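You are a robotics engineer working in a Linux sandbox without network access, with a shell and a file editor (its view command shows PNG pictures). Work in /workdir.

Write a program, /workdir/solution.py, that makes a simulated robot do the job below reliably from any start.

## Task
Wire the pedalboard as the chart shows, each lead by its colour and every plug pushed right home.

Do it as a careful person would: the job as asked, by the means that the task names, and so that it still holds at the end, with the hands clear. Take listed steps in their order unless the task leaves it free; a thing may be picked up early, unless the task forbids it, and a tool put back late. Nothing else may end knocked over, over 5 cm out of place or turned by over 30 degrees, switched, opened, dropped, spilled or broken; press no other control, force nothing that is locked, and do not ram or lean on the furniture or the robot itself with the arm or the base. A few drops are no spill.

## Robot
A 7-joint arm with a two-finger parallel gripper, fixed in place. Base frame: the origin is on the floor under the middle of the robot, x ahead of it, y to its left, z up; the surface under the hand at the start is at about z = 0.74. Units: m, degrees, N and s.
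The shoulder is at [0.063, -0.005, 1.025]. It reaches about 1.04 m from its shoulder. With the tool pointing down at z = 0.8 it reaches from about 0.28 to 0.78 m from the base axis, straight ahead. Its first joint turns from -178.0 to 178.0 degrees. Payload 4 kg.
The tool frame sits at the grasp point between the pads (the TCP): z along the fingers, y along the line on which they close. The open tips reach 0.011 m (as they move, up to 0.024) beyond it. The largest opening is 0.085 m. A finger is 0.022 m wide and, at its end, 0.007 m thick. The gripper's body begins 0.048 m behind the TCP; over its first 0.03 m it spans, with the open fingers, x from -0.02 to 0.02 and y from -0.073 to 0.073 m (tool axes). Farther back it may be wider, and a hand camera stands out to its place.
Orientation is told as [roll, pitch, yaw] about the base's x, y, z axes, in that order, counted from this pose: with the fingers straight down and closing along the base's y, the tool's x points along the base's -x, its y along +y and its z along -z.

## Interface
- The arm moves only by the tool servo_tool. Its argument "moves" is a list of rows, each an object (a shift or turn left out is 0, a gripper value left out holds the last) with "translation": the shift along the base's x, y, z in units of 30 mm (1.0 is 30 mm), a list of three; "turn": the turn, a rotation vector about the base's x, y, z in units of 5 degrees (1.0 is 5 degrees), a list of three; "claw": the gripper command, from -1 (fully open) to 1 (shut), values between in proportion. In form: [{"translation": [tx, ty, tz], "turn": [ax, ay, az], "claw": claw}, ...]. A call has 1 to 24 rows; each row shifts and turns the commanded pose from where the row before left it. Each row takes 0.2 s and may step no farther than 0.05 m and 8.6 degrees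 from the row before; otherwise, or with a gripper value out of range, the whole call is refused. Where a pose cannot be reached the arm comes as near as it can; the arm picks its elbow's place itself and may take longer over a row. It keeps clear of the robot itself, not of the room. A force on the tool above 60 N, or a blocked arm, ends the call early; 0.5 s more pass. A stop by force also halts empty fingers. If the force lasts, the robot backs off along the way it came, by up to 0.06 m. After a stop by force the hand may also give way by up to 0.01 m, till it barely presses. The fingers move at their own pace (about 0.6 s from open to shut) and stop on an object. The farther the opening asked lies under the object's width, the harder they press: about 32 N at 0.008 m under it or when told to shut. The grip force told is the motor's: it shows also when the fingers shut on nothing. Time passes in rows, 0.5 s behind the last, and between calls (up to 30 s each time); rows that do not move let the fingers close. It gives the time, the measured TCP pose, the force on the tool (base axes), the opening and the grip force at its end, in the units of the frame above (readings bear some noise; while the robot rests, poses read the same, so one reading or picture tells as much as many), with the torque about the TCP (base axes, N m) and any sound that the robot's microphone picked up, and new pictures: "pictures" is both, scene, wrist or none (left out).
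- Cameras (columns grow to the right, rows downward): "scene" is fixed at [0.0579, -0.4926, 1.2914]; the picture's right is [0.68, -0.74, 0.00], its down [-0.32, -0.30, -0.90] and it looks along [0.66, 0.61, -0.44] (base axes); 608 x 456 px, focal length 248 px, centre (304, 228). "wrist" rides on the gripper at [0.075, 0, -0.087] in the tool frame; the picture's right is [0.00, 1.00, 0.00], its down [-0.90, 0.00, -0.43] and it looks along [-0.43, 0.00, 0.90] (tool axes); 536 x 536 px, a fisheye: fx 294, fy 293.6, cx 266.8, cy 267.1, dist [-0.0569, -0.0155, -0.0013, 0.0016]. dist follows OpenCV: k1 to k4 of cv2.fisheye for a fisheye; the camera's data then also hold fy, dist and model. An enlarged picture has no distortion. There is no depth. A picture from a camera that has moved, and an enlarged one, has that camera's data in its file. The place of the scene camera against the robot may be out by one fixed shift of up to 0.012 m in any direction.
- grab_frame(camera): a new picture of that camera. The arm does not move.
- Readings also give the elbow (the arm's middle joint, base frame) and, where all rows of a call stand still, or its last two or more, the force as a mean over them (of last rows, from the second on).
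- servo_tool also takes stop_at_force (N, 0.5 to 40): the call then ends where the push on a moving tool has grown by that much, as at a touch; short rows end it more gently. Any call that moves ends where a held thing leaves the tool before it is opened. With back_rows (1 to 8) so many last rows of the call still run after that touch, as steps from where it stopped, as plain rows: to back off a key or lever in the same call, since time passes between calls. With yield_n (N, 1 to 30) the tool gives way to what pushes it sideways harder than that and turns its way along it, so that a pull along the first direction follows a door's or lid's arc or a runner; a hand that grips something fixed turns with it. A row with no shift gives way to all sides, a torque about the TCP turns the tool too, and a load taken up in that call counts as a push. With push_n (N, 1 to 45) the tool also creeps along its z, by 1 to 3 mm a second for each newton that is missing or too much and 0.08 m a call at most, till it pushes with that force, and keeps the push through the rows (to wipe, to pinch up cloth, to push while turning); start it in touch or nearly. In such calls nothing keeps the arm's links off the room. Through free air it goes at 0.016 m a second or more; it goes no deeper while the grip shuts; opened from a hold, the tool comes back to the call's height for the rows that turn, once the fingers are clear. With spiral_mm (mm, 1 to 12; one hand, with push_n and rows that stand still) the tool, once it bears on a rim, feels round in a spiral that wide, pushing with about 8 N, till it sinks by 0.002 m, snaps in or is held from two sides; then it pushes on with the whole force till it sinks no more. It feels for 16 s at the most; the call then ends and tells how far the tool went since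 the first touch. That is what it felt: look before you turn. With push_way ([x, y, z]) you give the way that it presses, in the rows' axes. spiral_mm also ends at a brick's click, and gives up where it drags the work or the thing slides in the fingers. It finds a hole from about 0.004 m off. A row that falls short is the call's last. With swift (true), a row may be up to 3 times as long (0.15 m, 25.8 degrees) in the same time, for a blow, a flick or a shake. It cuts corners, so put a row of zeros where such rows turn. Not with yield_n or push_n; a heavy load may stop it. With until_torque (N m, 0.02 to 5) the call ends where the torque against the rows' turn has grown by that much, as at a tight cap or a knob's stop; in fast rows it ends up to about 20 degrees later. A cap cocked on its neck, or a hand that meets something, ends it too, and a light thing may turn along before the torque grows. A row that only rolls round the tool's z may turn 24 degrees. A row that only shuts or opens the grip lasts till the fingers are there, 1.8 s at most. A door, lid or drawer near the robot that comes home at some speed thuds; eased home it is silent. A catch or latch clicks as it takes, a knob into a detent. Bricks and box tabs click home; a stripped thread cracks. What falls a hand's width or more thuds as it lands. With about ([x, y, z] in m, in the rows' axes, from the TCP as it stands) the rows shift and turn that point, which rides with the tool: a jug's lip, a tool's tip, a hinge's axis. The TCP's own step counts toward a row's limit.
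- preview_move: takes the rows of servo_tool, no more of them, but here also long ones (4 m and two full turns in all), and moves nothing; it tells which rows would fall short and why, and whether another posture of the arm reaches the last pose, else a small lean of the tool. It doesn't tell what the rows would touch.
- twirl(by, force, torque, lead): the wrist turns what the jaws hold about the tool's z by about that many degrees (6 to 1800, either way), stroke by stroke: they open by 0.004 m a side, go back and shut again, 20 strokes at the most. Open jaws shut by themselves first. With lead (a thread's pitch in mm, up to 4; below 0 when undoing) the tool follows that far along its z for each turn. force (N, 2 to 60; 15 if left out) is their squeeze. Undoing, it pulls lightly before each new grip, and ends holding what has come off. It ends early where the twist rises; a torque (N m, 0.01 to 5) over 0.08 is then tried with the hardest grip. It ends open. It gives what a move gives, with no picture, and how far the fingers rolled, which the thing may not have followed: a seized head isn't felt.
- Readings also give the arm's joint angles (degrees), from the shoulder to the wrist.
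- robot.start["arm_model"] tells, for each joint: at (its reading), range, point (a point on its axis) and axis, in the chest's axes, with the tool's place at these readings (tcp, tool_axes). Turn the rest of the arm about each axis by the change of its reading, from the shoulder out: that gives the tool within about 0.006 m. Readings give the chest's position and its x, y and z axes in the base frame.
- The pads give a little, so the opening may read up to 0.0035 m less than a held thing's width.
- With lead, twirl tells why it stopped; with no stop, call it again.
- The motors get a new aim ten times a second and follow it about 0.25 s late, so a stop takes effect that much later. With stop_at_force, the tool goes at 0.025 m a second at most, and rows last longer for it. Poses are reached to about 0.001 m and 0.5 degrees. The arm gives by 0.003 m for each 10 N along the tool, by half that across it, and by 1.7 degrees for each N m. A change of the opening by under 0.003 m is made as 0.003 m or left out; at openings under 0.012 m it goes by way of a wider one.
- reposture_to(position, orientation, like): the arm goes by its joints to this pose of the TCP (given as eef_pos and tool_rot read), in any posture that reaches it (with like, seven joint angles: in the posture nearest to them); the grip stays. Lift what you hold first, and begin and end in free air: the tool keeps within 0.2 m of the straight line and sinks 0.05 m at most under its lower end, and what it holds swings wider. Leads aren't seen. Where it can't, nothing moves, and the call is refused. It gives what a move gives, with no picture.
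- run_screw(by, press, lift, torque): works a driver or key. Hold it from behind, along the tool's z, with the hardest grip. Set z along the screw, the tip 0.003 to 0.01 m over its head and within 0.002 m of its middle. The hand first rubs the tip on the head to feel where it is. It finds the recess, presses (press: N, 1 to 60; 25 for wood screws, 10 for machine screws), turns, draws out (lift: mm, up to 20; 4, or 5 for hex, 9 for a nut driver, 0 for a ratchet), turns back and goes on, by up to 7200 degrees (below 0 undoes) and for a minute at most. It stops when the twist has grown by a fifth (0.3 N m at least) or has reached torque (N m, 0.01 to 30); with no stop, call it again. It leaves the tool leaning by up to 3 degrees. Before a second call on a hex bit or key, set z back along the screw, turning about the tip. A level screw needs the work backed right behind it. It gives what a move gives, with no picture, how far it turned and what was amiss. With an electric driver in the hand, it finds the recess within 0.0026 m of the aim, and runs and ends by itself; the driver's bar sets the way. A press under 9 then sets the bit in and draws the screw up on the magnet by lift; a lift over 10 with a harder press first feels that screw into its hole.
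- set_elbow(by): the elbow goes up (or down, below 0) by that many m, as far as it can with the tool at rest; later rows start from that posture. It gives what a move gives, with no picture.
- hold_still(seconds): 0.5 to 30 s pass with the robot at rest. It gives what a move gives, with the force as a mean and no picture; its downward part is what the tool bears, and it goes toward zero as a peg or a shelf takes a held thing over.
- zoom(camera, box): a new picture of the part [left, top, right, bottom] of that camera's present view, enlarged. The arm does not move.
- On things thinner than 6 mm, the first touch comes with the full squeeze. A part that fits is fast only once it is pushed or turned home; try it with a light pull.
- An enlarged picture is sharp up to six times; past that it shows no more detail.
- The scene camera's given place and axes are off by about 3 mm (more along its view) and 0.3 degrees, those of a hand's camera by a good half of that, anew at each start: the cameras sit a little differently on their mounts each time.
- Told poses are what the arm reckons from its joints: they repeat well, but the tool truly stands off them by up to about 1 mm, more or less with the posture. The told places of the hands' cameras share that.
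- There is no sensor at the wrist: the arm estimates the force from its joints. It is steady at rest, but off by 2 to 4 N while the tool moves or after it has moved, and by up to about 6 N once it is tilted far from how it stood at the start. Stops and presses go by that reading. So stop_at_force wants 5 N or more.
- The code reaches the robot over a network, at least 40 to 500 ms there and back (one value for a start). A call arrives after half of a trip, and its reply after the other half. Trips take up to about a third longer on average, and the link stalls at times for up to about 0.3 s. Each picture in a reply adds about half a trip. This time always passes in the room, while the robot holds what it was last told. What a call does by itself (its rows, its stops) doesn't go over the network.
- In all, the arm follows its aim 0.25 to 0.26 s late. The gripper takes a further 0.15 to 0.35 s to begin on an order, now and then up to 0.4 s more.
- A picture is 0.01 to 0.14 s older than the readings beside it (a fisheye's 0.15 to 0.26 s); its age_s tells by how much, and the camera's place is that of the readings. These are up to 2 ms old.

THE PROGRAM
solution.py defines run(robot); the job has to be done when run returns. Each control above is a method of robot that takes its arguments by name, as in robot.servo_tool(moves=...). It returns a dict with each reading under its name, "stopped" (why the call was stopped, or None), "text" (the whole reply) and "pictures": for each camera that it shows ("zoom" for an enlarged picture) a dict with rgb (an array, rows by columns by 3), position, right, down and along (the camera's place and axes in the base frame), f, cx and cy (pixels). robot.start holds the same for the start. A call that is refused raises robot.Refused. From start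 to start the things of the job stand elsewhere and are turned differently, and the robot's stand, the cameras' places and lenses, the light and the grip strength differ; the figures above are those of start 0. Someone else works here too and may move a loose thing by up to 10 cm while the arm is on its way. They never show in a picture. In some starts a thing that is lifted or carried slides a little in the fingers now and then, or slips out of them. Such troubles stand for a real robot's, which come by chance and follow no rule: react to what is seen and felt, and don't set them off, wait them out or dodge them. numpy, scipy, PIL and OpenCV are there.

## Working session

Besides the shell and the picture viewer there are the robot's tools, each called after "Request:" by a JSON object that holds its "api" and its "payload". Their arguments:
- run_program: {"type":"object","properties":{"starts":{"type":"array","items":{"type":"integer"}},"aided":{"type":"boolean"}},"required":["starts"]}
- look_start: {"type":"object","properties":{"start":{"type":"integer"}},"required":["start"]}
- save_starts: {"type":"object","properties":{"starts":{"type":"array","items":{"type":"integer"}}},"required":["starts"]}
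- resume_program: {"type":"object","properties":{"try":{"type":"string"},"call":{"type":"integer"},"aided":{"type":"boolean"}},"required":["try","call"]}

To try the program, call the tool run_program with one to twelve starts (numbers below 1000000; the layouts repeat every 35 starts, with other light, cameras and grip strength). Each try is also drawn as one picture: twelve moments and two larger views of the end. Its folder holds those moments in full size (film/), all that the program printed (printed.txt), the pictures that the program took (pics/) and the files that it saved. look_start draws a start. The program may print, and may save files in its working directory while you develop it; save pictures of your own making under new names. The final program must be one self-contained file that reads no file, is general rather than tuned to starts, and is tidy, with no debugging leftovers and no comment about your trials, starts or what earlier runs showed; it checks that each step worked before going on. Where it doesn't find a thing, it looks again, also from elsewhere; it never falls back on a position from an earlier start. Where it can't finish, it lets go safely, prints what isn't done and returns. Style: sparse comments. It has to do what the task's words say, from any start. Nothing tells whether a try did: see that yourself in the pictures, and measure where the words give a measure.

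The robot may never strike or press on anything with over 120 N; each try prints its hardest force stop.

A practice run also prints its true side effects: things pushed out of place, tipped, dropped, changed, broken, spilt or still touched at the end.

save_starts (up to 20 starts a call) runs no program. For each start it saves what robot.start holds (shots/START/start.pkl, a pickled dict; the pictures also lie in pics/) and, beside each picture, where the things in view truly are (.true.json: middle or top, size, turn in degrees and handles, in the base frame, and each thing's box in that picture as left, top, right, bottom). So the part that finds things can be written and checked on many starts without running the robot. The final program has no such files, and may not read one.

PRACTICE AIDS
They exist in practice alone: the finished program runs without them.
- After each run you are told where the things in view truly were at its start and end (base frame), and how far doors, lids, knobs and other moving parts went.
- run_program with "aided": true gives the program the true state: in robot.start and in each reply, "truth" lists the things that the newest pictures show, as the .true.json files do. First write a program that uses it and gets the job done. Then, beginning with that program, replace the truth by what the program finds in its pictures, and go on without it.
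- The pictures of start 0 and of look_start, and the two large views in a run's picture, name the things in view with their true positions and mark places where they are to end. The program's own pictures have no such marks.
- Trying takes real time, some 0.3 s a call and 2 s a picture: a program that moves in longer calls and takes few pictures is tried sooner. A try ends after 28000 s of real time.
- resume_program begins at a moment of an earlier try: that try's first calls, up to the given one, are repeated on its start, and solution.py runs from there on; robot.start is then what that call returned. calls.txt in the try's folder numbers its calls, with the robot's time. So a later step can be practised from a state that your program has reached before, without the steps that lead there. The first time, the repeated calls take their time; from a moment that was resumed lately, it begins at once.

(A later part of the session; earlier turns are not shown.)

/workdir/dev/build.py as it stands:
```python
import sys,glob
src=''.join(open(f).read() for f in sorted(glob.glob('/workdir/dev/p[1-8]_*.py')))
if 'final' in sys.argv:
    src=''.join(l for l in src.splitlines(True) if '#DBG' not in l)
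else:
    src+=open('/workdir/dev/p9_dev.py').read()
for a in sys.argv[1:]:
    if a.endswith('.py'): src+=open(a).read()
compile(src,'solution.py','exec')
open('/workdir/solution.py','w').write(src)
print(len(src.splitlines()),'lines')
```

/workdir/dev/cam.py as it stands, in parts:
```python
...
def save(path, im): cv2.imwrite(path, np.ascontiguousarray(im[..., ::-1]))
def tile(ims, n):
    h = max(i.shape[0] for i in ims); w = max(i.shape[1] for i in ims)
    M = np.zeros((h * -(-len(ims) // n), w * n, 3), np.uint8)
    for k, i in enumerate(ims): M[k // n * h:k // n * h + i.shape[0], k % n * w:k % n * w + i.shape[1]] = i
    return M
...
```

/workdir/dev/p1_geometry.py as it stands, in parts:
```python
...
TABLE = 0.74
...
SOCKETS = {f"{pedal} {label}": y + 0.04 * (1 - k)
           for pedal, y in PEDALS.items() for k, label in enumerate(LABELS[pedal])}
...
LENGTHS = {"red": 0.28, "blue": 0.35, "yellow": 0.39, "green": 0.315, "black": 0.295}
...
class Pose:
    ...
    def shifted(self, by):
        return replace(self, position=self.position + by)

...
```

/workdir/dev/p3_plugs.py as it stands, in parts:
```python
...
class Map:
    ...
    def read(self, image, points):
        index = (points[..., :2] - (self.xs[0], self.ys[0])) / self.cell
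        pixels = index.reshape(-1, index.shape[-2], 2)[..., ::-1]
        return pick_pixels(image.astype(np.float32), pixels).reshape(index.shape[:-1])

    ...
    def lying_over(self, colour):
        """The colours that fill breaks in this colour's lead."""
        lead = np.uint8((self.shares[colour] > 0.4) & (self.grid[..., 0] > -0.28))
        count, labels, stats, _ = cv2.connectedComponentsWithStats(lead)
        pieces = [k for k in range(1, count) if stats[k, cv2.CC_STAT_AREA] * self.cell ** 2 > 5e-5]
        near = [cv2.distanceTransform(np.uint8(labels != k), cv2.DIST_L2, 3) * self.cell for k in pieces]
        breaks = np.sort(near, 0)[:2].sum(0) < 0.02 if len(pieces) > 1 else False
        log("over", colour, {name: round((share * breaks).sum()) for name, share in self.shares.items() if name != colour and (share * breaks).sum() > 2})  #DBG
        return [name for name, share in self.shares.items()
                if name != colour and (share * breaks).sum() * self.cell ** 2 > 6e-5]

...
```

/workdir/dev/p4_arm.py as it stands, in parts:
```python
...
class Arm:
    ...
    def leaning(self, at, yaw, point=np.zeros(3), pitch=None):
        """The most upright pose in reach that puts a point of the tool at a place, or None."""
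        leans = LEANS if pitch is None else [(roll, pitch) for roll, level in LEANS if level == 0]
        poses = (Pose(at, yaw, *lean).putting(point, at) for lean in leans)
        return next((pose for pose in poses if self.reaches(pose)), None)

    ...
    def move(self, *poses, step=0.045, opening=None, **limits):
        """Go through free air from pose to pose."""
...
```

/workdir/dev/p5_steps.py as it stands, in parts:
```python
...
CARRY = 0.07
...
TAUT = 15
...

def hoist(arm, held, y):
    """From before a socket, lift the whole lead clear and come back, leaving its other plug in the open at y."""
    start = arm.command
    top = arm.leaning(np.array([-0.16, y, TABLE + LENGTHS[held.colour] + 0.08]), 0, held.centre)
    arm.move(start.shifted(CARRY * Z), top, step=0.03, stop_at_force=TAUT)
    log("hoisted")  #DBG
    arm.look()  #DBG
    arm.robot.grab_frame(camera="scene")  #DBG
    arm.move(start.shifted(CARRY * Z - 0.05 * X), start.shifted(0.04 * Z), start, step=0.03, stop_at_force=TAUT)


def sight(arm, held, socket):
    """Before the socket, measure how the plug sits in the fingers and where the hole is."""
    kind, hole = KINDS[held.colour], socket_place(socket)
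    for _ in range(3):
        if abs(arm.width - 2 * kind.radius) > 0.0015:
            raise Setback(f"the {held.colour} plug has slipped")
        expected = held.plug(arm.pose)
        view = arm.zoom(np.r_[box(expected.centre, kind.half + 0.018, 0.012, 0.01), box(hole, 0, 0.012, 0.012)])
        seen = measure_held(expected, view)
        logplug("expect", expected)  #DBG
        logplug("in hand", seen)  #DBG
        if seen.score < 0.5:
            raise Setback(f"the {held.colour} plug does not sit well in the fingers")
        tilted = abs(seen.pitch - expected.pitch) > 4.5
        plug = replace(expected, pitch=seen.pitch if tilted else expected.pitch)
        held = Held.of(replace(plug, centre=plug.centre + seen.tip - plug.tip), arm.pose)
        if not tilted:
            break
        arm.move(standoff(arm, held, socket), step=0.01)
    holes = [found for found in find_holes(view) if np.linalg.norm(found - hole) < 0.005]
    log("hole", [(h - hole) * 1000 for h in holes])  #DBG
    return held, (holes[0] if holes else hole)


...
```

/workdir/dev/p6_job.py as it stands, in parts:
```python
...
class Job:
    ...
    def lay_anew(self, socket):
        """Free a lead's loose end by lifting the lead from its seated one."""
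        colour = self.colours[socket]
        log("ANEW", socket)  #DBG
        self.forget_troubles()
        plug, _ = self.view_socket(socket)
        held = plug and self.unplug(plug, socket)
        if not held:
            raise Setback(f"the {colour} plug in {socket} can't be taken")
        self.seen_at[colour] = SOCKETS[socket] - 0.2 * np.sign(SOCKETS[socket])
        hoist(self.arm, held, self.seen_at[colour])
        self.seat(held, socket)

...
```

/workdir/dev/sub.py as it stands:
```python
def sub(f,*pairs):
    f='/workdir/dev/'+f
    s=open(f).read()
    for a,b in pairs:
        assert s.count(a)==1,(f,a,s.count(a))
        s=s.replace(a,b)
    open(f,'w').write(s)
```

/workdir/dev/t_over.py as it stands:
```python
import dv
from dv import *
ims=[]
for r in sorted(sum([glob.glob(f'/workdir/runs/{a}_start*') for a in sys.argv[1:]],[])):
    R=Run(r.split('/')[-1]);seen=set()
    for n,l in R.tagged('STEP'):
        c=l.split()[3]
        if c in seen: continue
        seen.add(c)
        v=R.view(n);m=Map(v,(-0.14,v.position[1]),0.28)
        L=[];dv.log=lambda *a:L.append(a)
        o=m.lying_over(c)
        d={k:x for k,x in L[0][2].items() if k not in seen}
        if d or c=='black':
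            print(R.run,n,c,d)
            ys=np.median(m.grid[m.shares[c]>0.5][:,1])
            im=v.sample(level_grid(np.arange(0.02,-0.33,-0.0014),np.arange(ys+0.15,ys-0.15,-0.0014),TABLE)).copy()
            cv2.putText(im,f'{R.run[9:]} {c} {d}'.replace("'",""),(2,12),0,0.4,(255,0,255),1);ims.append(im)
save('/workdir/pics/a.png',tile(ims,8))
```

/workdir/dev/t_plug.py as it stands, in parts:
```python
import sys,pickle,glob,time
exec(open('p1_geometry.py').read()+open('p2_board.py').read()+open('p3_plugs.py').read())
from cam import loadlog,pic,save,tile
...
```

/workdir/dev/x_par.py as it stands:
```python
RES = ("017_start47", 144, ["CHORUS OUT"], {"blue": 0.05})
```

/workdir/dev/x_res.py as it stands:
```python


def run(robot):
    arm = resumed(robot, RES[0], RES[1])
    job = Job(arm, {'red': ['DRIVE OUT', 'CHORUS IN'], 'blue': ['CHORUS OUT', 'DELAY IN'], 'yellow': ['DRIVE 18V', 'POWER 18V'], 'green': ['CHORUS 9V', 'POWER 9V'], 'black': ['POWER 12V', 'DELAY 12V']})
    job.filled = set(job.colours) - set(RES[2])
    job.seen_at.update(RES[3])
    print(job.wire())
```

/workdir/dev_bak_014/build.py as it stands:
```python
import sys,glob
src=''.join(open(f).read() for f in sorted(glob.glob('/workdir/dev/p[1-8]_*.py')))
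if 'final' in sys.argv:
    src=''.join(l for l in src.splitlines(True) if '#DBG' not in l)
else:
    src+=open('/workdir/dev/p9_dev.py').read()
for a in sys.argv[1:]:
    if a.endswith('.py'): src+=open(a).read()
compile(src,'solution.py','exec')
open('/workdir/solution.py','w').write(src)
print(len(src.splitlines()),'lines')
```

View /workdir/pics/a.png

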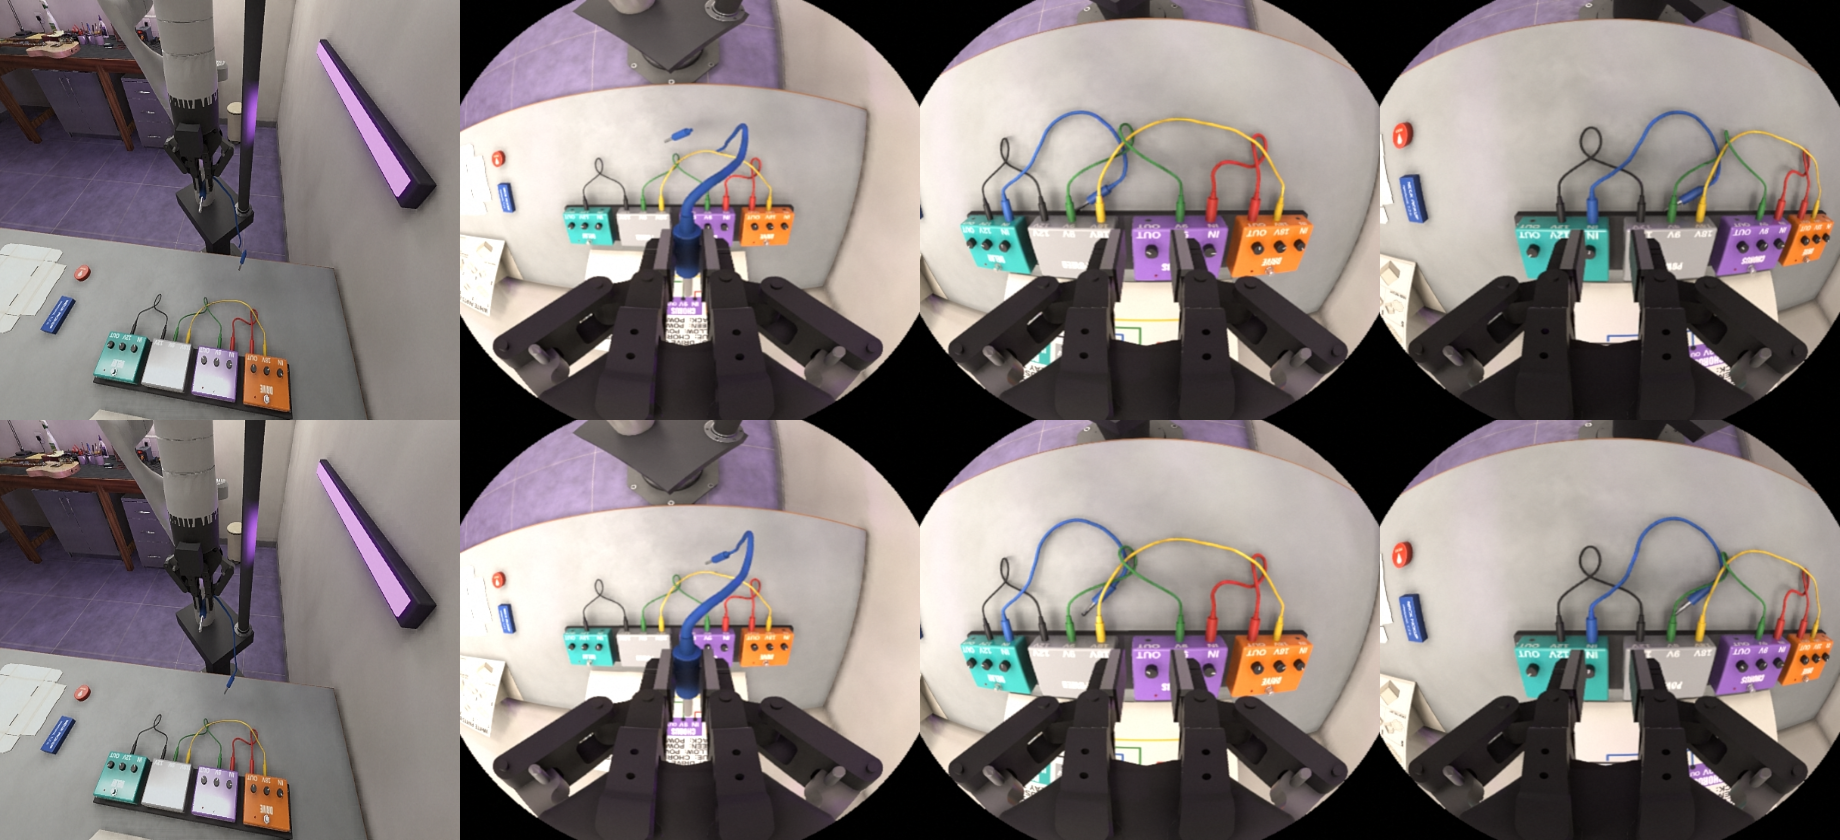

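```bash
cd /workdir/dev; python3 - <<'EOF'
from sub import sub
s=open('p5_steps.py').read()
a=s.index('def hoist(');b=s.index('def sight(')
s=s[:a]+'''def hoist(arm, held, side):
    """From before a socket, lift the whole lead clear and trail it back, its other plug to that side in the open."""
    start, length = arm.command, LENGTHS[held.colour]
    far = np.clip(start.position[1] + 1.2 * length * side, -0.25, 0.25)
    places = (start.position[1] / 2, length + 0.08), (far, length), (far - 1.2 * length * side, 0.1)
    path = [arm.leaning(np.array([-0.15, y, TABLE + height]), 0, held.centre) for y, height in places]
    arm.move(start.shifted(CARRY * Z), *path, start.shifted(0.04 * Z), start, step=0.03, stop_at_force=TAUT)


'''+s[b:]
open('p5_steps.py','w').write(s)
sub('p6_job.py',("""        self.seen_at[colour] = SOCKETS[socket] - 0.2 * np.sign(SOCKETS[socket])
        hoist(self.arm, held, self.seen_at[colour])
""","""        side = -np.sign(SOCKETS[socket])
        self.seen_at[colour] = SOCKETS[socket] + 0.22 * side
        hoist(self.arm, held, side)
"""))
sub('p3_plugs.py',("* self.cell ** 2 > 5e-5]","* self.cell ** 2 > 2e-4]"))
EOF
python3 t_over.py 013 014 017 | grep -v "{}"; python3 build.py x_res.py x_par.py
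```

```text
013_start14 12 black {'yellow': 106}
013_start4 12 black {'yellow': 133}
014_start38 12 black {'blue': 137}
014_start42 108 yellow {'blue': 200}
014_start44 40 red {'yellow': 119}
017_start47 15 black {'blue': 119}
017_start47 43 red {'blue': 87}
017_start47 71 yellow {'blue': 136}
017_start54 15 black {'yellow': 270}
017_start54 45 red {'yellow': 123}
1447 lines
```

Request:
{"api": "resume_program", "payload": {"try": "017_start47", "call": 144}}

```text
start 47: the program ran to its end; ended at 780 s after 160 calls; force stops 0; side effects: none; picture: runs/019_start47/film.png
truly, at the start (base frame, m): red patch lead middle [0.234, 0.273, 0.744]; red jack plug middle [0.275, 0.364, 0.747], turned -43.0 degrees; red jack plug middle [0.322, 0.32, 0.747], turned -43.0 degrees; blue patch lead middle [0.02, 0.471, 0.744]; blue jack plug middle [0.087, 0.564, 0.747], turned -52.0 degrees; blue jack plug middle [0.126, 0.514, 0.747], turned -52.0 degrees; yellow power lead middle [0.255, 0.378, 0.742]; yellow power plug middle [0.325, 0.469, 0.745], turned -54.0 degrees; yellow power plug middle [0.363, 0.417, 0.745], turned -54.0 degrees; green power lead middle [0.423, 0.121, 0.743]; green power plug middle [0.485, 0.196, 0.745], turned -59.0 degrees; green power plug middle [0.519, 0.141, 0.745], turned -59.0 degrees; black power lead middle [0.127, 0.495, 0.743]; black power plug middle [0.207, 0.541, 0.745], turned -80.0 degrees; black power plug middle [0.218, 0.478, 0.745], turned -80.0 degrees; pick tin middle [0.631, -0.006, 0.749], turned -45.0 degrees
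truly, at the end (base frame, m): red patch lead middle [0.225, 0.511, 0.762]; red jack plug middle [0.307, 0.534, 0.777], turned -45.0 degrees; red jack plug middle [0.265, 0.576, 0.777], turned -44.0 degrees; blue patch lead middle [0.365, 0.346, 0.759]; blue jack plug middle [0.364, 0.477, 0.777], turned -45.0 degrees; blue jack plug middle [0.506, 0.336, 0.777], turned -45.0 degrees; yellow power lead middle [0.259, 0.451, 0.768]; yellow power plug middle [0.232, 0.599, 0.777], turned -44.0 degrees; yellow power plug middle [0.401, 0.43, 0.777], turned 135.0 degrees; green power lead middle [0.333, 0.404, 0.762]; green power plug middle [0.429, 0.401, 0.777], turned -45.0 degrees; green power plug middle [0.331, 0.5, 0.778], turned -45.0 degrees; black power lead middle [0.45, 0.286, 0.761]; black power plug middle [0.529, 0.302, 0.777], turned -45.0 degrees; black power plug middle [0.458, 0.373, 0.777], turned -45.0 degrees; wiring chart middle [0.587, 0.611, 0.873], turned -45.0 degrees
Trying again: the blue lead can't be pinched anywhere
Trying again: the blue lead can't be pinched anywhere
Trying again: the blue lead can't be pinched anywhere
[]
```

```bash
cd /workdir/dev; awk '/ANEW/{f=1} f' ../runs/019_start47/log.txt | grep -v "      \.\|seat " | cut -c1-120 | head -30; python3 - <<'EOF'
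import glob,cv2,numpy as np
from cam import save,tile
ws=sorted(glob.glob('/workdir/runs/019_start47/pics/*wrist*.png'))
save('/workdir/pics/a.png',tile([np.ascontiguousarray(cv2.imread(f)[40:330,:,::-1]) for f in ws[-3:]],3))
EOF
echo 'RES = ("017_start54", 171, ["DELAY IN"], {"blue": 0.25})' > x_par.py; python3 build.py x_res.py x_par.py
```

```text
 72  567.9 ANEW DELAY IN
 76  577.2 down [-0.9  -0.1   0.05]
 82  641.9 expect blue [ -88.3 -172.3  776.8] yaw 0.2 pitch 0.1 score 0.00 
 82  641.9 in hand blue [ -88.  -172.3  775.3] yaw 0.4 pitch 0.3 score 1.00 
 82  641.9 hole [array([ 0.26, -0.2 ,  0.  ])]
 82  641.9 room 9.34 11.7
 84  649.2 pressed [-9.32  0.19 -1.3 ] 
 85  651.1 pushed [-6.99  0.15 -2.17] 
 87  653.7 expect blue [ -90.  -170.1  777.1] yaw 0.2 pitch 0.1 score 0.00 
 87  653.7 in hand blue [ -89.4 -170.4  776.7] yaw 0.4 pitch 1.5 score 1.00 
 87  653.7 hole [array([ 0.14, -0.29,  0.  ])]
 87  653.7 room 9.94 11.7
 89  661.7 pressed [ 2.4  -0.17 -2.04] heard: snap
111  685.0   survey blue [-140.1   86.   747. ] yaw 30.0 pitch 0.0 score 0.72 
111  685.0 STEP blue CHORUS OUT
113  688.1 hover blue [-138.9   84.7  747. ] yaw 25.5 pitch -0.0 score 0.94 50 
113  688.1 cover 4.86
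116  690.9 pinch costs 21 [376 370 364 367 391 375 375 370 330 307 270 201 185 142 100  77  37  24  18  22   6   1   5  
 163]
116  690.9 TOW blue 21 [-169.85   68.5   765.5 ] 40.53 [ 9 10]
116  690.9 place [-234.65  -62.98  765.5 ] 20.53
118  697.5 down [0.02 0.08 0.7 ]
119  699.2 pinched 6.0
126  720.2   survey blue [-219.6  -26.   747. ] yaw 45.0 pitch 0.0 score 0.86 
126  720.2 STEP blue CHORUS OUT
128  723.7 hover blue [-217.5  -26.   745.6] yaw 44.3 pitch -0.0 score 1.00 0 
128  723.7 cover 0.0
128  723.7 grasp 0 3
130  729.2 down [-0.04  0.83  0.06]
134  745.1 expect blue [-79.9  30.9 777.3] yaw 0.1 pitch -0.1 score 0.00 
1447 lines
```

Request:
{"api": "resume_program", "payload": {"try": "017_start54", "call": 171}}

```text
start 54: the program ran to its end; ended at 566 s after 51 calls; force stops 0; side effects: none; picture: runs/020_start54/film.png
truly, at the start (base frame, m): red patch lead middle [0.256, 0.276, 0.744]; red jack plug middle [0.26, 0.377, 0.747], turned -21.0 degrees; red jack plug middle [0.32, 0.353, 0.747], turned -21.0 degrees; blue patch lead middle [-0.005, 0.644, 0.743]; blue jack plug middle [0.016, 0.757, 0.747], turned -27.0 degrees; blue jack plug middle [0.073, 0.728, 0.747], turned -27.0 degrees; yellow power lead middle [0.14, 0.456, 0.743]; yellow power plug middle [0.221, 0.536, 0.745], turned -61.0 degrees; yellow power plug middle [0.253, 0.481, 0.745], turned -62.0 degrees; green power lead middle [0.379, 0.197, 0.743]; green power plug middle [0.418, 0.286, 0.745], turned -42.0 degrees; green power plug middle [0.465, 0.243, 0.745], turned -42.0 degrees; black power lead middle [0.107, 0.407, 0.743]; black power plug middle [0.118, 0.499, 0.746], turned -27.0 degrees; black power plug middle [0.175, 0.471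, 0.746], turned -28.0 degrees; pick tin middle [0.56, 0.065, 0.749], turned -45.0 degrees
truly, at the end (base frame, m): red patch lead middle [0.148, 0.589, 0.762]; red jack plug middle [0.237, 0.605, 0.777], turned -46.0 degrees; red jack plug middle [0.195, 0.647, 0.777], turned -45.0 degrees; blue patch lead middle [0.301, 0.414, 0.767]; blue jack plug middle [0.435, 0.407, 0.777], turned -45.0 degrees; blue jack plug middle [0.294, 0.548, 0.777], turned -45.0 degrees; yellow power lead middle [0.185, 0.52, 0.759]; yellow power plug middle [0.161, 0.67, 0.777], turned -45.0 degrees; yellow power plug middle [0.331, 0.5, 0.777], turned 134.0 degrees; green power lead middle [0.257, 0.473, 0.764]; green power plug middle [0.359, 0.472, 0.777], turned -46.0 degrees; green power plug middle [0.26, 0.571, 0.777], turned -44.0 degrees; black power lead middle [0.366, 0.374, 0.765]; black power plug middle [0.458, 0.373, 0.777], turned -46.0 degrees; black power plug middle [0.387, 0.444, 0.777], turned -45.0 degrees; wiring chart middle [0.434, 0.731, 0.873], turned -45.0 degrees
[]
```

```bash
cd /workdir/dev; python3 lg.py 020 | cut -c1-120; python3 build.py
```

```text
== 020_start54
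  2  473.6 STEP blue DELAY IN
 4 477.0 hover blue [-127.2 188. 745.8] yaw 62.5 pitch 0.0 score 0.83 141
 7 480.1 TOW blue 21 [-144.1 157.42 765.5 ] 56.52 []
 7 480.1 place [-200.41 189.14 765.5 ] 56.52
 10 487.0 pinched 6.0
   gaps -2.0..0.3 end  50  565.4 
1438 lines
```

Request:
{"api": "run_program", "payload": {"starts": [82,89,73,74,77,79,66,67]}}

```text
start 82: the program ran to its end; ended at 497 s after 183 calls; force stops 0; side effects: none; picture: runs/021_start82/film.png
truly, at the start (base frame, m): red patch lead middle [0.234, 0.273, 0.744]; red jack plug middle [0.275, 0.364, 0.747], turned -43.0 degrees; red jack plug middle [0.322, 0.32, 0.747], turned -43.0 degrees; blue patch lead middle [0.02, 0.471, 0.744]; blue jack plug middle [0.087, 0.564, 0.747], turned -52.0 degrees; blue jack plug middle [0.126, 0.514, 0.747], turned -52.0 degrees; yellow power lead middle [0.255, 0.378, 0.742]; yellow power plug middle [0.325, 0.469, 0.745], turned -54.0 degrees; yellow power plug middle [0.363, 0.417, 0.745], turned -54.0 degrees; green power lead middle [0.423, 0.121, 0.743]; green power plug middle [0.485, 0.196, 0.745], turned -59.0 degrees; green power plug middle [0.519, 0.141, 0.745], turned -59.0 degrees; black power lead middle [0.127, 0.495, 0.743]; black power plug middle [0.207, 0.541, 0.745], turned -80.0 degrees; black power plug middle [0.218, 0.478, 0.745], turned -80.0 degrees; wiring chart middle [0.587, 0.611, 0.873], turned -45.0 degrees
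truly, at the end (base frame, m): red patch lead middle [0.218, 0.514, 0.763]; red jack plug middle [0.307, 0.534, 0.777], turned -46.0 degrees; red jack plug middle [0.265, 0.576, 0.777], turned -45.0 degrees; blue patch lead middle [0.373, 0.344, 0.767]; blue jack plug middle [0.505, 0.336, 0.777], turned -45.0 degrees; blue jack plug middle [0.364, 0.477, 0.777], turned -44.0 degrees; yellow power lead middle [0.26, 0.455, 0.77]; yellow power plug middle [0.232, 0.599, 0.777], turned 136.0 degrees; yellow power plug middle [0.401, 0.43, 0.777], turned 134.0 degrees; green power lead middle [0.327, 0.394, 0.774]; green power plug middle [0.43, 0.401, 0.776], turned -46.0 degrees; green power plug middle [0.331, 0.5, 0.778], turned -45.0 degrees; black power lead middle [0.448, 0.281, 0.769]; black power plug middle [0.529, 0.302, 0.778], turned -45.0 degrees; black power plug middle [0.458, 0.373, 0.777], turned -45.0 degrees; wiring chart middle [0.587, 0.611, 0.873], turned -45.0 degrees
All ten plugs are home.

start 89: the program ran to its end; ended at 464 s after 176 calls; force stops 0; side effects: none; picture: runs/021_start89/film.png
truly, at the start (base frame, m): red patch lead middle [0.256, 0.276, 0.744]; red jack plug middle [0.26, 0.377, 0.747], turned -21.0 degrees; red jack plug middle [0.32, 0.353, 0.747], turned -21.0 degrees; blue patch lead middle [-0.005, 0.644, 0.743]; blue jack plug middle [0.016, 0.757, 0.747], turned -27.0 degrees; blue jack plug middle [0.073, 0.728, 0.747], turned -27.0 degrees; yellow power lead middle [0.14, 0.456, 0.743]; yellow power plug middle [0.221, 0.536, 0.745], turned -61.0 degrees; yellow power plug middle [0.253, 0.481, 0.745], turned -62.0 degrees; green power lead middle [0.379, 0.197, 0.743]; green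 power plug middle [0.418, 0.286, 0.745], turned -42.0 degrees; green power plug middle [0.465, 0.243, 0.745], turned -42.0 degrees; black power lead middle [0.107, 0.407, 0.743]; black power plug middle [0.118, 0.499, 0.746], turned -27.0 degrees; black power plug middle [0.175, 0.471, 0.746], turned -28.0 degrees; boxed pickup middle [0.652, 0.157, 0.75], turned 41.0 degrees
truly, at the end (base frame, m): red patch lead middle [0.147, 0.586, 0.763]; red jack plug middle [0.237, 0.605, 0.777], turned -46.0 degrees; red jack plug middle [0.194, 0.647, 0.777], turned -45.0 degrees; blue patch lead middle [0.301, 0.415, 0.767]; blue jack plug middle [0.435, 0.407, 0.777], turned -45.0 degrees; blue jack plug middle [0.294, 0.548, 0.777], turned -44.0 degrees; yellow power lead middle [0.222, 0.517, 0.761]; yellow power plug middle [0.162, 0.669, 0.777], turned -42.0 degrees; yellow power plug middle [0.331, 0.5, 0.777], turned -43.0 degrees; green power lead middle [0.257, 0.471, 0.769]; green power plug middle [0.359, 0.472, 0.777], turned -46.0 degrees; green power plug middle [0.26, 0.571, 0.778], turned -45.0 degrees; black power lead middle [0.36, 0.401, 0.773]; black power plug middle [0.457, 0.373, 0.778], turned -47.0 degrees; black power plug middle [0.387, 0.444, 0.777], turned -46.0 degrees; wiring chart middle [0.434, 0.731, 0.873], turned -45.0 degrees
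All ten plugs are home.

start 73: the program ran to its end; ended at 583 s after 219 calls; force stops 0; side effects: none; picture: runs/021_start73/film.png
truly, at the start (base frame, m): red patch lead middle [0.321, 0.285, 0.744]; red jack plug middle [0.399, 0.348, 0.747], turned -70.0 degrees; red jack plug middle [0.421, 0.288, 0.747], turned -70.0 degrees; blue patch lead middle [0.069, 0.476, 0.743]; blue jack plug middle [0.121, 0.579, 0.747], turned -43.0 degrees; blue jack plug middle [0.167, 0.535, 0.747], turned -43.0 degrees; yellow power lead middle [0.265, 0.396, 0.742]; yellow power plug middle [0.315, 0.499, 0.745], turned -42.0 degrees; yellow power plug middle [0.362, 0.457, 0.745], turned -42.0 degrees; green power lead middle [0.392, 0.173, 0.743]; green power plug middle [0.461, 0.243, 0.745], turned -63.0 degrees; black power lead middle [0.176, 0.538, 0.743]; black power plug middle [0.224, 0.617, 0.745], turned -51.0 degrees; black power plug middle [0.264, 0.567, 0.745], turned -51.0 degrees
truly, at the end (base frame, m): red patch lead middle [0.254, 0.551, 0.762]; red jack plug middle [0.343, 0.569, 0.777], turned -46.0 degrees; red jack plug middle [0.3, 0.612, 0.777], turned -45.0 degrees; blue patch lead middle [0.408, 0.38, 0.766]; blue jack plug middle [0.541, 0.371, 0.777], turned -45.0 degrees; blue jack plug middle [0.4, 0.512, 0.777], turned -44.0 degrees; yellow power lead middle [0.288, 0.486, 0.762]; yellow power plug middle [0.267, 0.635, 0.777], turned -45.0 degrees; yellow power plug middle [0.437, 0.465, 0.777], turned -45.0 degrees; green power lead middle [0.361, 0.432, 0.773]; green power plug middle [0.465, 0.437, 0.777], turned -45.0 degrees; green power plug middle [0.366, 0.536, 0.777], turned -46.0 degrees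; black power lead middle [0.484, 0.316, 0.768]; black power plug middle [0.564, 0.338, 0.778], turned -44.0 degrees; black power plug middle [0.493, 0.408, 0.777], turned -45.0 degrees; wiring chart middle [0.612, 0.642, 0.873], turned -48.0 degrees
All ten plugs are home.

start 74: the program ran to its end; ended at 596 s after 208 calls; force stops 0; side effects: none; picture: runs/021_start74/film.png
truly, at the start (base frame, m): red patch lead middle [0.32, 0.333, 0.744]; red jack plug middle [0.342, 0.431, 0.747], turned -32.0 degrees; red jack plug middle [0.397, 0.397, 0.747], turned -31.0 degrees; blue patch lead middle [0.003, 0.485, 0.742]; blue jack plug middle [0.012, 0.599, 0.747], turned -21.0 degrees; blue jack plug middle [0.072, 0.577, 0.747], turned -21.0 degrees; yellow power lead middle [0.212, 0.491, 0.743]; yellow power plug middle [0.265, 0.589, 0.745], turned -41.0 degrees; yellow power plug middle [0.313, 0.547, 0.745], turned -41.0 degrees; green power lead middle [0.479, 0.283, 0.743]; green power plug middle [0.56, 0.337, 0.745], turned -75.0 degrees; green power plug middle [0.577, 0.275, 0.745], turned -75.0 degrees; black power lead middle [0.167, 0.434, 0.743]; black power plug middle [0.212, 0.515, 0.745], turned -49.0 degrees; black power plug middle [0.254, 0.467, 0.745], turned -49.0 degrees; pick tin middle [0.595, 0.1, 0.749], turned -45.0 degrees
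truly, at the end (base frame, m): red patch lead middle [0.182, 0.618, 0.766]; red jack plug middle [0.272, 0.64, 0.777], turned -46.0 degrees; red jack plug middle [0.23, 0.682, 0.777], turned -45.0 degrees; blue patch lead middle [0.337, 0.449, 0.767]; blue jack plug middle [0.47, 0.442, 0.777], turned -45.0 degrees; blue jack plug middle [0.329, 0.583, 0.777], turned -44.0 degrees; yellow power lead middle [0.217, 0.559, 0.756]; yellow power plug middle [0.196, 0.705, 0.777], turned -45.0 degrees; yellow power plug middle [0.366, 0.536, 0.777], turned -45.0 degrees; green power lead middle [0.294, 0.509, 0.763]; green power plug middle [0.394, 0.507, 0.777], turned -46.0 degrees; green power plug middle [0.295, 0.606, 0.777], turned -45.0 degrees; black power lead middle [0.418, 0.388, 0.762]; black power plug middle [0.493, 0.408, 0.778], turned -45.0 degrees; black power plug middle [0.423, 0.479, 0.777], turned -45.0 degrees; wiring chart middle [0.54, 0.72, 0.873], turned -44.0 degrees
Trying again: the green plug has slipped
All ten plugs are home.

start 77: the program ran to its end; ended at 768 s after 303 calls; force stops 0; side effects: none; picture: runs/021_start77/film.png
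truly, at the start (base frame, m): red patch lead middle [0.332, 0.259, 0.744]; red jack plug middle [0.324, 0.359, 0.747], turned -15.0 degrees; red jack plug middle [0.386, 0.343, 0.747], turned -15.0 degrees; blue patch lead middle [0.033, 0.436, 0.743]; blue jack plug middle [0.049, 0.55, 0.747], turned -24.0 degrees; blue jack plug middle [0.109, 0.522, 0.747], turned -25.0 degrees; yellow power lead middle [0.216, 0.328, 0.742]; yellow power plug middle [0.229, 0.442, 0.745], turned -22.0 degrees; yellow power plug middle [0.288, 0.418, 0.745], turned -22.0 degrees; green power lead middle [0.499, 0.195, 0.743]; green power plug middle [0.505, 0.292, 0.745], turned -22.0 degrees; green power plug middle [0.564, 0.268, 0.745], turned -22.0 degrees; black power lead middle [0.129, 0.51, 0.743]; black power plug middle [0.167, 0.595, 0.745], turned -44.0 degrees; black power plug middle [0.213, 0.551, 0.745], turned -44.0 degrees
truly, at the end (base frame, m): red patch lead middle [0.148, 0.586, 0.763]; red jack plug middle [0.237, 0.605, 0.777], turned -46.0 degrees; red jack plug middle [0.194, 0.647, 0.777], turned -45.0 degrees; blue patch lead middle [0.299, 0.414, 0.761]; blue jack plug middle [0.435, 0.407, 0.777], turned 134.0 degrees; blue jack plug middle [0.294, 0.548, 0.777], turned 136.0 degrees; yellow power lead middle [0.182, 0.523, 0.759]; yellow power plug middle [0.161, 0.67, 0.777], turned -45.0 degrees; yellow power plug middle [0.331, 0.5, 0.778], turned -45.0 degrees; green power lead middle [0.256, 0.468, 0.779]; green power plug middle [0.359, 0.472, 0.777], turned -45.0 degrees; green power plug middle [0.26, 0.571, 0.778], turned -45.0 degrees; black power lead middle [0.376, 0.357, 0.76]; black power plug middle [0.458, 0.373, 0.777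], turned -45.0 degrees; black power plug middle [0.387, 0.444, 0.777], turned -45.0 degrees; wiring chart middle [0.478, 0.718, 0.873], turned -44.0 degrees
Trying again: the fingers did not close on the blue plug alone
Trying again: stopped in row 6: the force on the tool changed by as much as was asked; the commanded pose now lies on the row's line, as far along as the tool got
Trying again: the blue plug is not where it was seen
All ten plugs are home.

start 79: the program ran to its end; ended at 497 s after 193 calls; force stops 0; side effects: none; picture: runs/021_start79/film.png
truly, at the start (base frame, m): red patch lead middle [0.373, 0.329, 0.745]; red jack plug middle [0.45, 0.393, 0.747], turned -69.0 degrees; red jack plug middle [0.474, 0.335, 0.747], turned -68.0 degrees; blue patch lead middle [0.053, 0.607, 0.743]; blue jack plug middle [0.138, 0.684, 0.747], turned -64.0 degrees; blue jack plug middle [0.166, 0.626, 0.747], turned -64.0 degrees; yellow power lead middle [0.294, 0.337, 0.743]; yellow power plug middle [0.342, 0.443, 0.745], turned -38.0 degrees; yellow power plug middle [0.354, 0.415, 0.747], turned -8.0 degrees; green power lead middle [0.575, 0.201, 0.743]; green power plug middle [0.64, 0.274, 0.745], turned -61.0 degrees; green power plug middle [0.672, 0.218, 0.745], turned -61.0 degrees; black power lead middle [0.186, 0.499, 0.743]; black power plug middle [0.25, 0.567, 0.745], turned -64.0 degrees; black power plug middle [0.278, 0.509, 0.745], turned -64.0 degrees; pick tin middle [0.666, 0.03, 0.749], turned -45.0 degrees
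truly, at the end (base frame, m): red patch lead middle [0.297, 0.519, 0.768]; red jack plug middle [0.343, 0.569, 0.777], turned -45.0 degrees; red jack plug middle [0.301, 0.611, 0.777], turned 136.0 degrees; blue patch lead middle [0.408, 0.38, 0.767]; blue jack plug middle [0.541, 0.371, 0.777], turned -45.0 degrees; blue jack plug middle [0.4, 0.512, 0.777], turned -44.0 degrees; yellow power lead middle [0.303, 0.506, 0.761]; yellow power plug middle [0.267, 0.635, 0.777], turned -44.0 degrees; yellow power plug middle [0.435, 0.465, 0.777], turned -48.0 degrees; green power lead middle [0.365, 0.438, 0.763]; green power plug middle [0.465, 0.437, 0.777], turned -45.0 degrees; green power plug middle [0.366, 0.536, 0.777], turned -45.0 degrees; black power lead middle [0.485, 0.319, 0.768]; black power plug middle [0.564, 0.338, 0.778], turned -45.0 degrees; black power plug middle [0.493, 0.408, 0.777], turned -44.0 degrees; wiring chart middle [0.566, 0.694, 0.873], turned -42.0 degrees
All ten plugs are home.

start 66: the program ran to its end; ended at 509 s after 177 calls; force stops 0; side effects: none; picture: runs/021_start66/film.png
truly, at the start (base frame, m): red patch lead middle [0.37, 0.005, 0.744]; red jack plug middle [0.47, -0.005, 0.747], turned -114.0 degrees; red jack plug middle [0.443, -0.063, 0.747], turned -114.0 degrees; blue patch lead middle [0.427, 0.471, 0.743]; blue jack plug middle [0.542, 0.484, 0.747], turned -100.0 degrees; blue jack plug middle [0.53, 0.421, 0.747], turned -100.0 degrees; yellow power lead middle [0.366, 0.152, 0.742]; yellow power plug middle [0.477, 0.179, 0.745], turned -92.0 degrees; yellow power plug middle [0.475, 0.115, 0.745], turned -92.0 degrees; green power lead middle [0.268, -0.113,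 0.742]; green power plug middle [0.364, -0.098, 0.745], turned -100.0 degrees; green power plug middle [0.353, -0.161, 0.745], turned -100.0 degrees; black power lead middle [0.382, 0.298, 0.743]; black power plug middle [0.472, 0.323, 0.745], turned -95.0 degrees; black power plug middle [0.467, 0.259, 0.745], turned -95.0 degrees; wiring chart middle [0.784, 0.14, 0.873], turned -89.0 degrees
truly, at the end (base frame, m): red patch lead middle [0.469, 0.26, 0.762]; red jack plug middle [0.545, 0.21, 0.777], turned -91.0 degrees; red jack plug middle [0.545, 0.27, 0.777], turned -89.0 degrees; blue patch lead middle [0.457, 0.03, 0.767]; blue jack plug middle [0.545, -0.07, 0.777], turned -90.0 degrees; blue jack plug middle [0.545, 0.13, 0.777], turned -89.0 degrees; yellow power lead middle [0.448, 0.19, 0.759]; yellow power plug middle [0.538, 0.31, 0.777], turned -89.0 degrees; yellow power plug middle [0.538, 0.07, 0.777], turned -90.0 degrees; green power lead middle [0.468, 0.103, 0.763]; green power plug middle [0.538, 0.03, 0.777], turned -91.0 degrees; green power plug middle [0.537, 0.17, 0.778], turned -90.0 degrees; black power lead middle [0.472, -0.063, 0.766]; black power plug middle [0.538, -0.11, 0.778], turned -90.0 degrees; black power plug middle [0.537, -0.01, 0.777], turned -90.0 degrees; wiring chart middle [0.784, 0.14, 0.873], turned -89.0 degrees
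All ten plugs are home.

start 67: the program ran to its end; ended at 649 s after 285 calls; force stops 0; side effects: none; picture: runs/021_start67/film.png
truly, at the start (base frame, m): red patch lead middle [0.215, 0.351, 0.744]; red jack plug middle [0.236, 0.449, 0.747], turned -31.0 degrees; red jack plug middle [0.291, 0.416, 0.747], turned -31.0 degrees; blue patch lead middle [0.017, 0.683, 0.743]; blue jack plug middle [0.061, 0.79, 0.747], turned -39.0 degrees; blue jack plug middle [0.111, 0.75, 0.747], turned -39.0 degrees; yellow power lead middle [0.292, 0.416, 0.742]; yellow power plug middle [0.347, 0.518, 0.745], turned -44.0 degrees; yellow power plug middle [0.393, 0.473, 0.745], turned -44.0 degrees; green power lead middle [0.392, 0.315, 0.743]; green power plug middle [0.427, 0.406, 0.745], turned -40.0 degrees; green power plug middle [0.476, 0.365, 0.745], turned -40.0 degrees; black power lead middle [0.142, 0.559, 0.743]; black power plug middle [0.205, 0.627, 0.745], turned -63.0 degrees; black power plug middle [0.234, 0.57, 0.745], turned -63.0 degrees
truly, at the end (base frame, m): red patch lead middle [0.183, 0.622, 0.761]; red jack plug middle [0.272, 0.64, 0.777], turned -46.0 degrees; red jack plug middle [0.23, 0.682, 0.777], turned -45.0 degrees; blue patch lead middle [0.337, 0.45, 0.767]; blue jack plug middle [0.47, 0.442, 0.777], turned -45.0 degrees; blue jack plug middle [0.329, 0.583, 0.777], turned -44.0 degrees; yellow power lead middle [0.218, 0.558, 0.759]; yellow power plug middle [0.196, 0.705, 0.777], turned -45.0 degrees; yellow power plug middle [0.366, 0.536, 0.777], turned -45.0 degrees; green power lead middle [0.338, 0.501, 0.779]; green power plug middle [0.394, 0.507, 0.777], turned -45.0 degrees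; green power plug middle [0.296, 0.606, 0.777], turned -43.0 degrees; black power lead middle [0.401, 0.416, 0.768]; black power plug middle [0.493, 0.409, 0.777], turned -48.0 degrees; black power plug middle [0.423, 0.479, 0.777], turned -44.0 degrees; wiring chart middle [0.495, 0.738, 0.873], turned -44.0 degrees
Trying again: a place is out of reach
Trying again: stopped in row 3: the held thing left the tool; the commanded pose is now the measured one
Trying again: stopped in row 5: the force on the tool changed by as much as was asked; the commanded pose now lies on the row's line, as far along as the tool got
Trying again: the fingers did not close on the black plug alone
All ten plugs are home.
```

```bash
cd /workdir && ls && ls dev && python3 dev/lg.py 021_start67 2>&1 | head -150
```

```text
dev
dev_bak_014
pics
runs
shots
solution.py
start0
base.py
board.py
build.py
cam.py
dv.py
ends.py
guess.pkl
layouts.pkl
lg.py
lg.sh
lib0.py
p1_geometry.py
p2_board.py
p3_plugs.py
p4_arm.py
p5_steps.py
p6_job.py
p9_dev.py
sub.py
t_cal.py
t_chart.py
t_held.py
t_over.py
t_plug.py
t_reach.py
t_read.py
t_sock.py
t_track.py
t_two.py
undefined.py
x_chart.py
x_par.py
x_pull.py
x_res.py
x_spiral.py
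== 021_start67
 57  151.4 STEP red DRIVE OUT
 59 155.4 hover red [-168.8 -32.3 747. ] yaw -91.5 pitch -0.0 score 0.94 88
 67 189.4 pressed [-3.94 -0.83 -1.58]
 68 191.6 pushed [ 0.33 -0.53 -2.3 ] heard: snap
 72  196.2 STEP yellow DRIVE 18V
 84 237.9 . servo 4 [-14.5 210. 831.7] [-1.1, 0.9, 44.7] F [ 1.6 1.7 -1.6] w 0.0195 j [-44, -135, -99, -35] e 1.09 ['out of reach, approached as far as the arm can: row 3
 84 237.9 SETBACK a place is out of reach
116  310.3 STEP green CHORUS 9V
118 313.2 no grasp
121 315.9 TOW green 27 [ -89.28 -192.41 765.5 ] -31.78 []
121 315.9 place [-116.27 -200.21 765.5 ] -71.78
123 322.4 down [1.2 0.18 4.7 ]
124 323.6 pinched 3.1
125 324.9 . servo 18 15 [ -91.2 -191.8 776.6] [-0.1, 0.1, 13.3] F [ 0.6 -1.1 0.2] w 0.0031 j [-41, -137, -52, -64] e 1.27 ['stopped in row 3: the held thing left the tool
125 324.9 SETBACK stopped in row 3: the held thing left the tool; the commanded pose is now the measured one
132  333.4 STEP green CHORUS 9V
134 336.3 no grasp
137 338.8 TOW green 18 [ -69.55 -206.83 767.11] -40.01 []
137 338.8 place [ -98.33 -252.73 765.5 ] -80.01
140 347.0 pinched 2.7
141 349.9 SETBACK stopped in row 5: the force on the tool changed by as much as was asked; the commanded pose now lies on the row's line, as far along as the tool got
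142 351.5 . servo 5 [-102.4 -205.9 803. ] [-0.2, -17.6, 5.0] F [ 0.1 0.3 -0.9] w 0.0027 j [-23, -125, -35, -93] e 1.34 ['heard: pop']
148 359.5 seat DELAY 12V None None
166  377.4 STEP black DELAY 12V
168 380.7 hover black [ -53.4 -217.5 745.5] yaw -10.5 pitch -0.0 score 1.00 94
170 385.7 down [-0.2 1.5 8.99]
172 389.3 SETBACK the fingers did not close on the black plug alone
176  392.5 STEP black DELAY 12V
178 395.1 hover black [ -53.4 -218.3 745.5] yaw -10.7 pitch 0.0 score 1.00 101
181 397.6 TOW black 21 [-105.17 -195.3 765.5 ] -61.69 []
181 397.6 place [-128.46 -247.18 765.5 ] -61.69
184 404.6 pinched 2.7
191  421.8 STEP black DELAY 12V
198 443.3 in hand black [ -60. -210. 779.9] yaw 0.6 pitch -6.5 score 0.71
206  467.9 STEP green CHORUS 9V
214 500.9 in hand green [-56. 70.8 779.3] yaw 0.1 pitch -8.2 score 0.94
216 502.7 room 1.79 14.21
236  557.6 STEP blue DELAY IN
238 561.7 hover blue [-132.1 184. 746.9] yaw 63.4 pitch 0.0 score 0.72 138
241 564.9 TOW blue 21 [-147.79 152.66 765.5 ] 66.44 []
241 564.9 place [-194.79 186.08 765.5 ] 66.44
244 572.0 pinched 5.9
   gaps -1.6..0.7 end 284  648.9 
```

```bash
cd /workdir && python3 dev/lg.py 021_start77 2>&1 | head -80; python3 dev/lg.py 021_start74 | head -60; python3 dev/lg.py 021_start79 | head -60
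```

```text
== 021_start77
 57  161.3 STEP red DRIVE OUT
 59 165.1 hover red [-152.4 -56.4 747. ] yaw -62.9 pitch -0.0 score 0.83 184
 62 168.7 TOW red 27 [-171. -1.14 765.5 ] -86.89 []
 62 168.7 place [-131.69 114.53 765.5 ] -46.89
 65 178.0 pinched 3.6
 72  197.6 STEP red DRIVE OUT
 86 240.4 SWAP blue yellow
 88  243.5 STEP blue CHORUS OUT
 90 246.7 hover blue [-107.7 -65.8 747. ] yaw -31.9 pitch -0.0 score 0.89 96
 92 251.8 down [0.03 1.71 9.29]
 94 255.0 SETBACK the fingers did not close on the blue plug alone
 98  259.6 STEP blue CHORUS OUT
100 262.4 hover blue [-108.2 -65.4 747. ] yaw -30.0 pitch -0.0 score 0.94 100
103 264.9 TOW blue 26 [-156.62 -39.43 765.5 ] -23.95 []
103 264.9 place [-186.86 83.93 765.5 ] -3.95
106 272.9 pinched 3.6
127  330.2 STEP blue DELAY IN
129 333.2 hover blue [-42.1 42.7 747. ] yaw 24.9 pitch 0.0 score 0.69 181
132 336.1 TOW blue 18 [-69.67 29.95 767.01] 24.87 []
132 336.1 place [-192.68 79.49 765.5 ] 24.87
134 343.2 down [0.46 1.87 4.19]
135 344.5 pinched 7.2
136 348.3 SETBACK stopped in row 6: the force on the tool changed by as much as was asked; the commanded pose now lies on the row's line, as far along as the tool got
151  374.5 STEP blue DELAY IN
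153 379.0 SETBACK the blue plug is not where it was seen
165 399.2 ANEW CHORUS OUT
171 412.9 . servo 13 [-94.3 29.2 792.6] [0.0, -12.0, 45.0] F [ 2.1 -0.1 -0.3] w 0.0136 j [-37, -124, -40, -75] e 1.32 ['heard: pop']
191  495.1 STEP blue DELAY IN
199 522.7 in hand blue [ -85.3 -168.4 778.1] yaw -1.0 pitch -6.9 score 1.00
203 531.6 pressed [-9.78 0.16 -0.37]
204 533.3 pushed [-8.21 0.32 -1.06]
212  548.1 STEP yellow DRIVE 18V
214 550.7 hover yellow [-113.8 -7.7 745.4] yaw 7.3 pitch 0.0 score 0.78 91
214 550.7 cover 7.92
217 553.1 TOW yellow 14 [-145.5 -11.75 765.5 ] 7.28 [2 3]
217 553.1 place [-191.74 35.95 765.5 ] 7.28
220 564.9 pinched 6.4
   gaps -2.2..-0.2 end 302  768.0 
== 021_start74
 15 30.6 SWAP yellow black
 58  154.8 STEP black DELAY 12V
 60 159.7 cover 8.34
 63 164.0 TOW black 15 [-146.85 26.64 765.5 ] 78.52 [6 7]
 63 164.0 place [-197.16 -35.28 765.5 ] 78.52
 66 178.1 pinched 3.2
115  339.1 STEP green POWER 9V
119 349.1 down [-1.45 -0.96 3.65]
125 381.2 . servo 4 [-14.8 -69.8 806. ] [-0.6, -10.2, 44.9] F [-0.3 1.8 -1. ] w 0.0 j [-42, -131, -52, -46] e 1.27 ['the tool went since the first touch: [0.0099, 0.01, 0
125 381.2 pressed [ 5.6 -0.16 3.03]
126 383.1 pushed [5.59 0.39 3.07]
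127 385.8 SETBACK the green plug has slipped
131 390.9 seat POWER 9V None None
133  393.4 STEP green POWER 9V
135 396.7 grasp -6 6
   gaps -1.8..0.2 end 207  595.2 
== 021_start79
 29   69.7 STEP black DELAY 12V
 43 115.1 SWAP yellow red
 59  160.0 STEP yellow POWER 18V
 66 177.3 in hand yellow [-54.7 -30.1 778.1] yaw -0.2 pitch -5.0 score 0.88
102  275.2 STEP green POWER 9V
104 277.7 no grasp
107 280.1 TOW green 14 [ -34.8 -300.53 765.5 ] -18.63 []
107 280.1 place [-120.32 -309.78 765.5 ] -18.63
110 287.7 pinched 6.5
   gaps -2.4..0.1 end 192  496.9 
```

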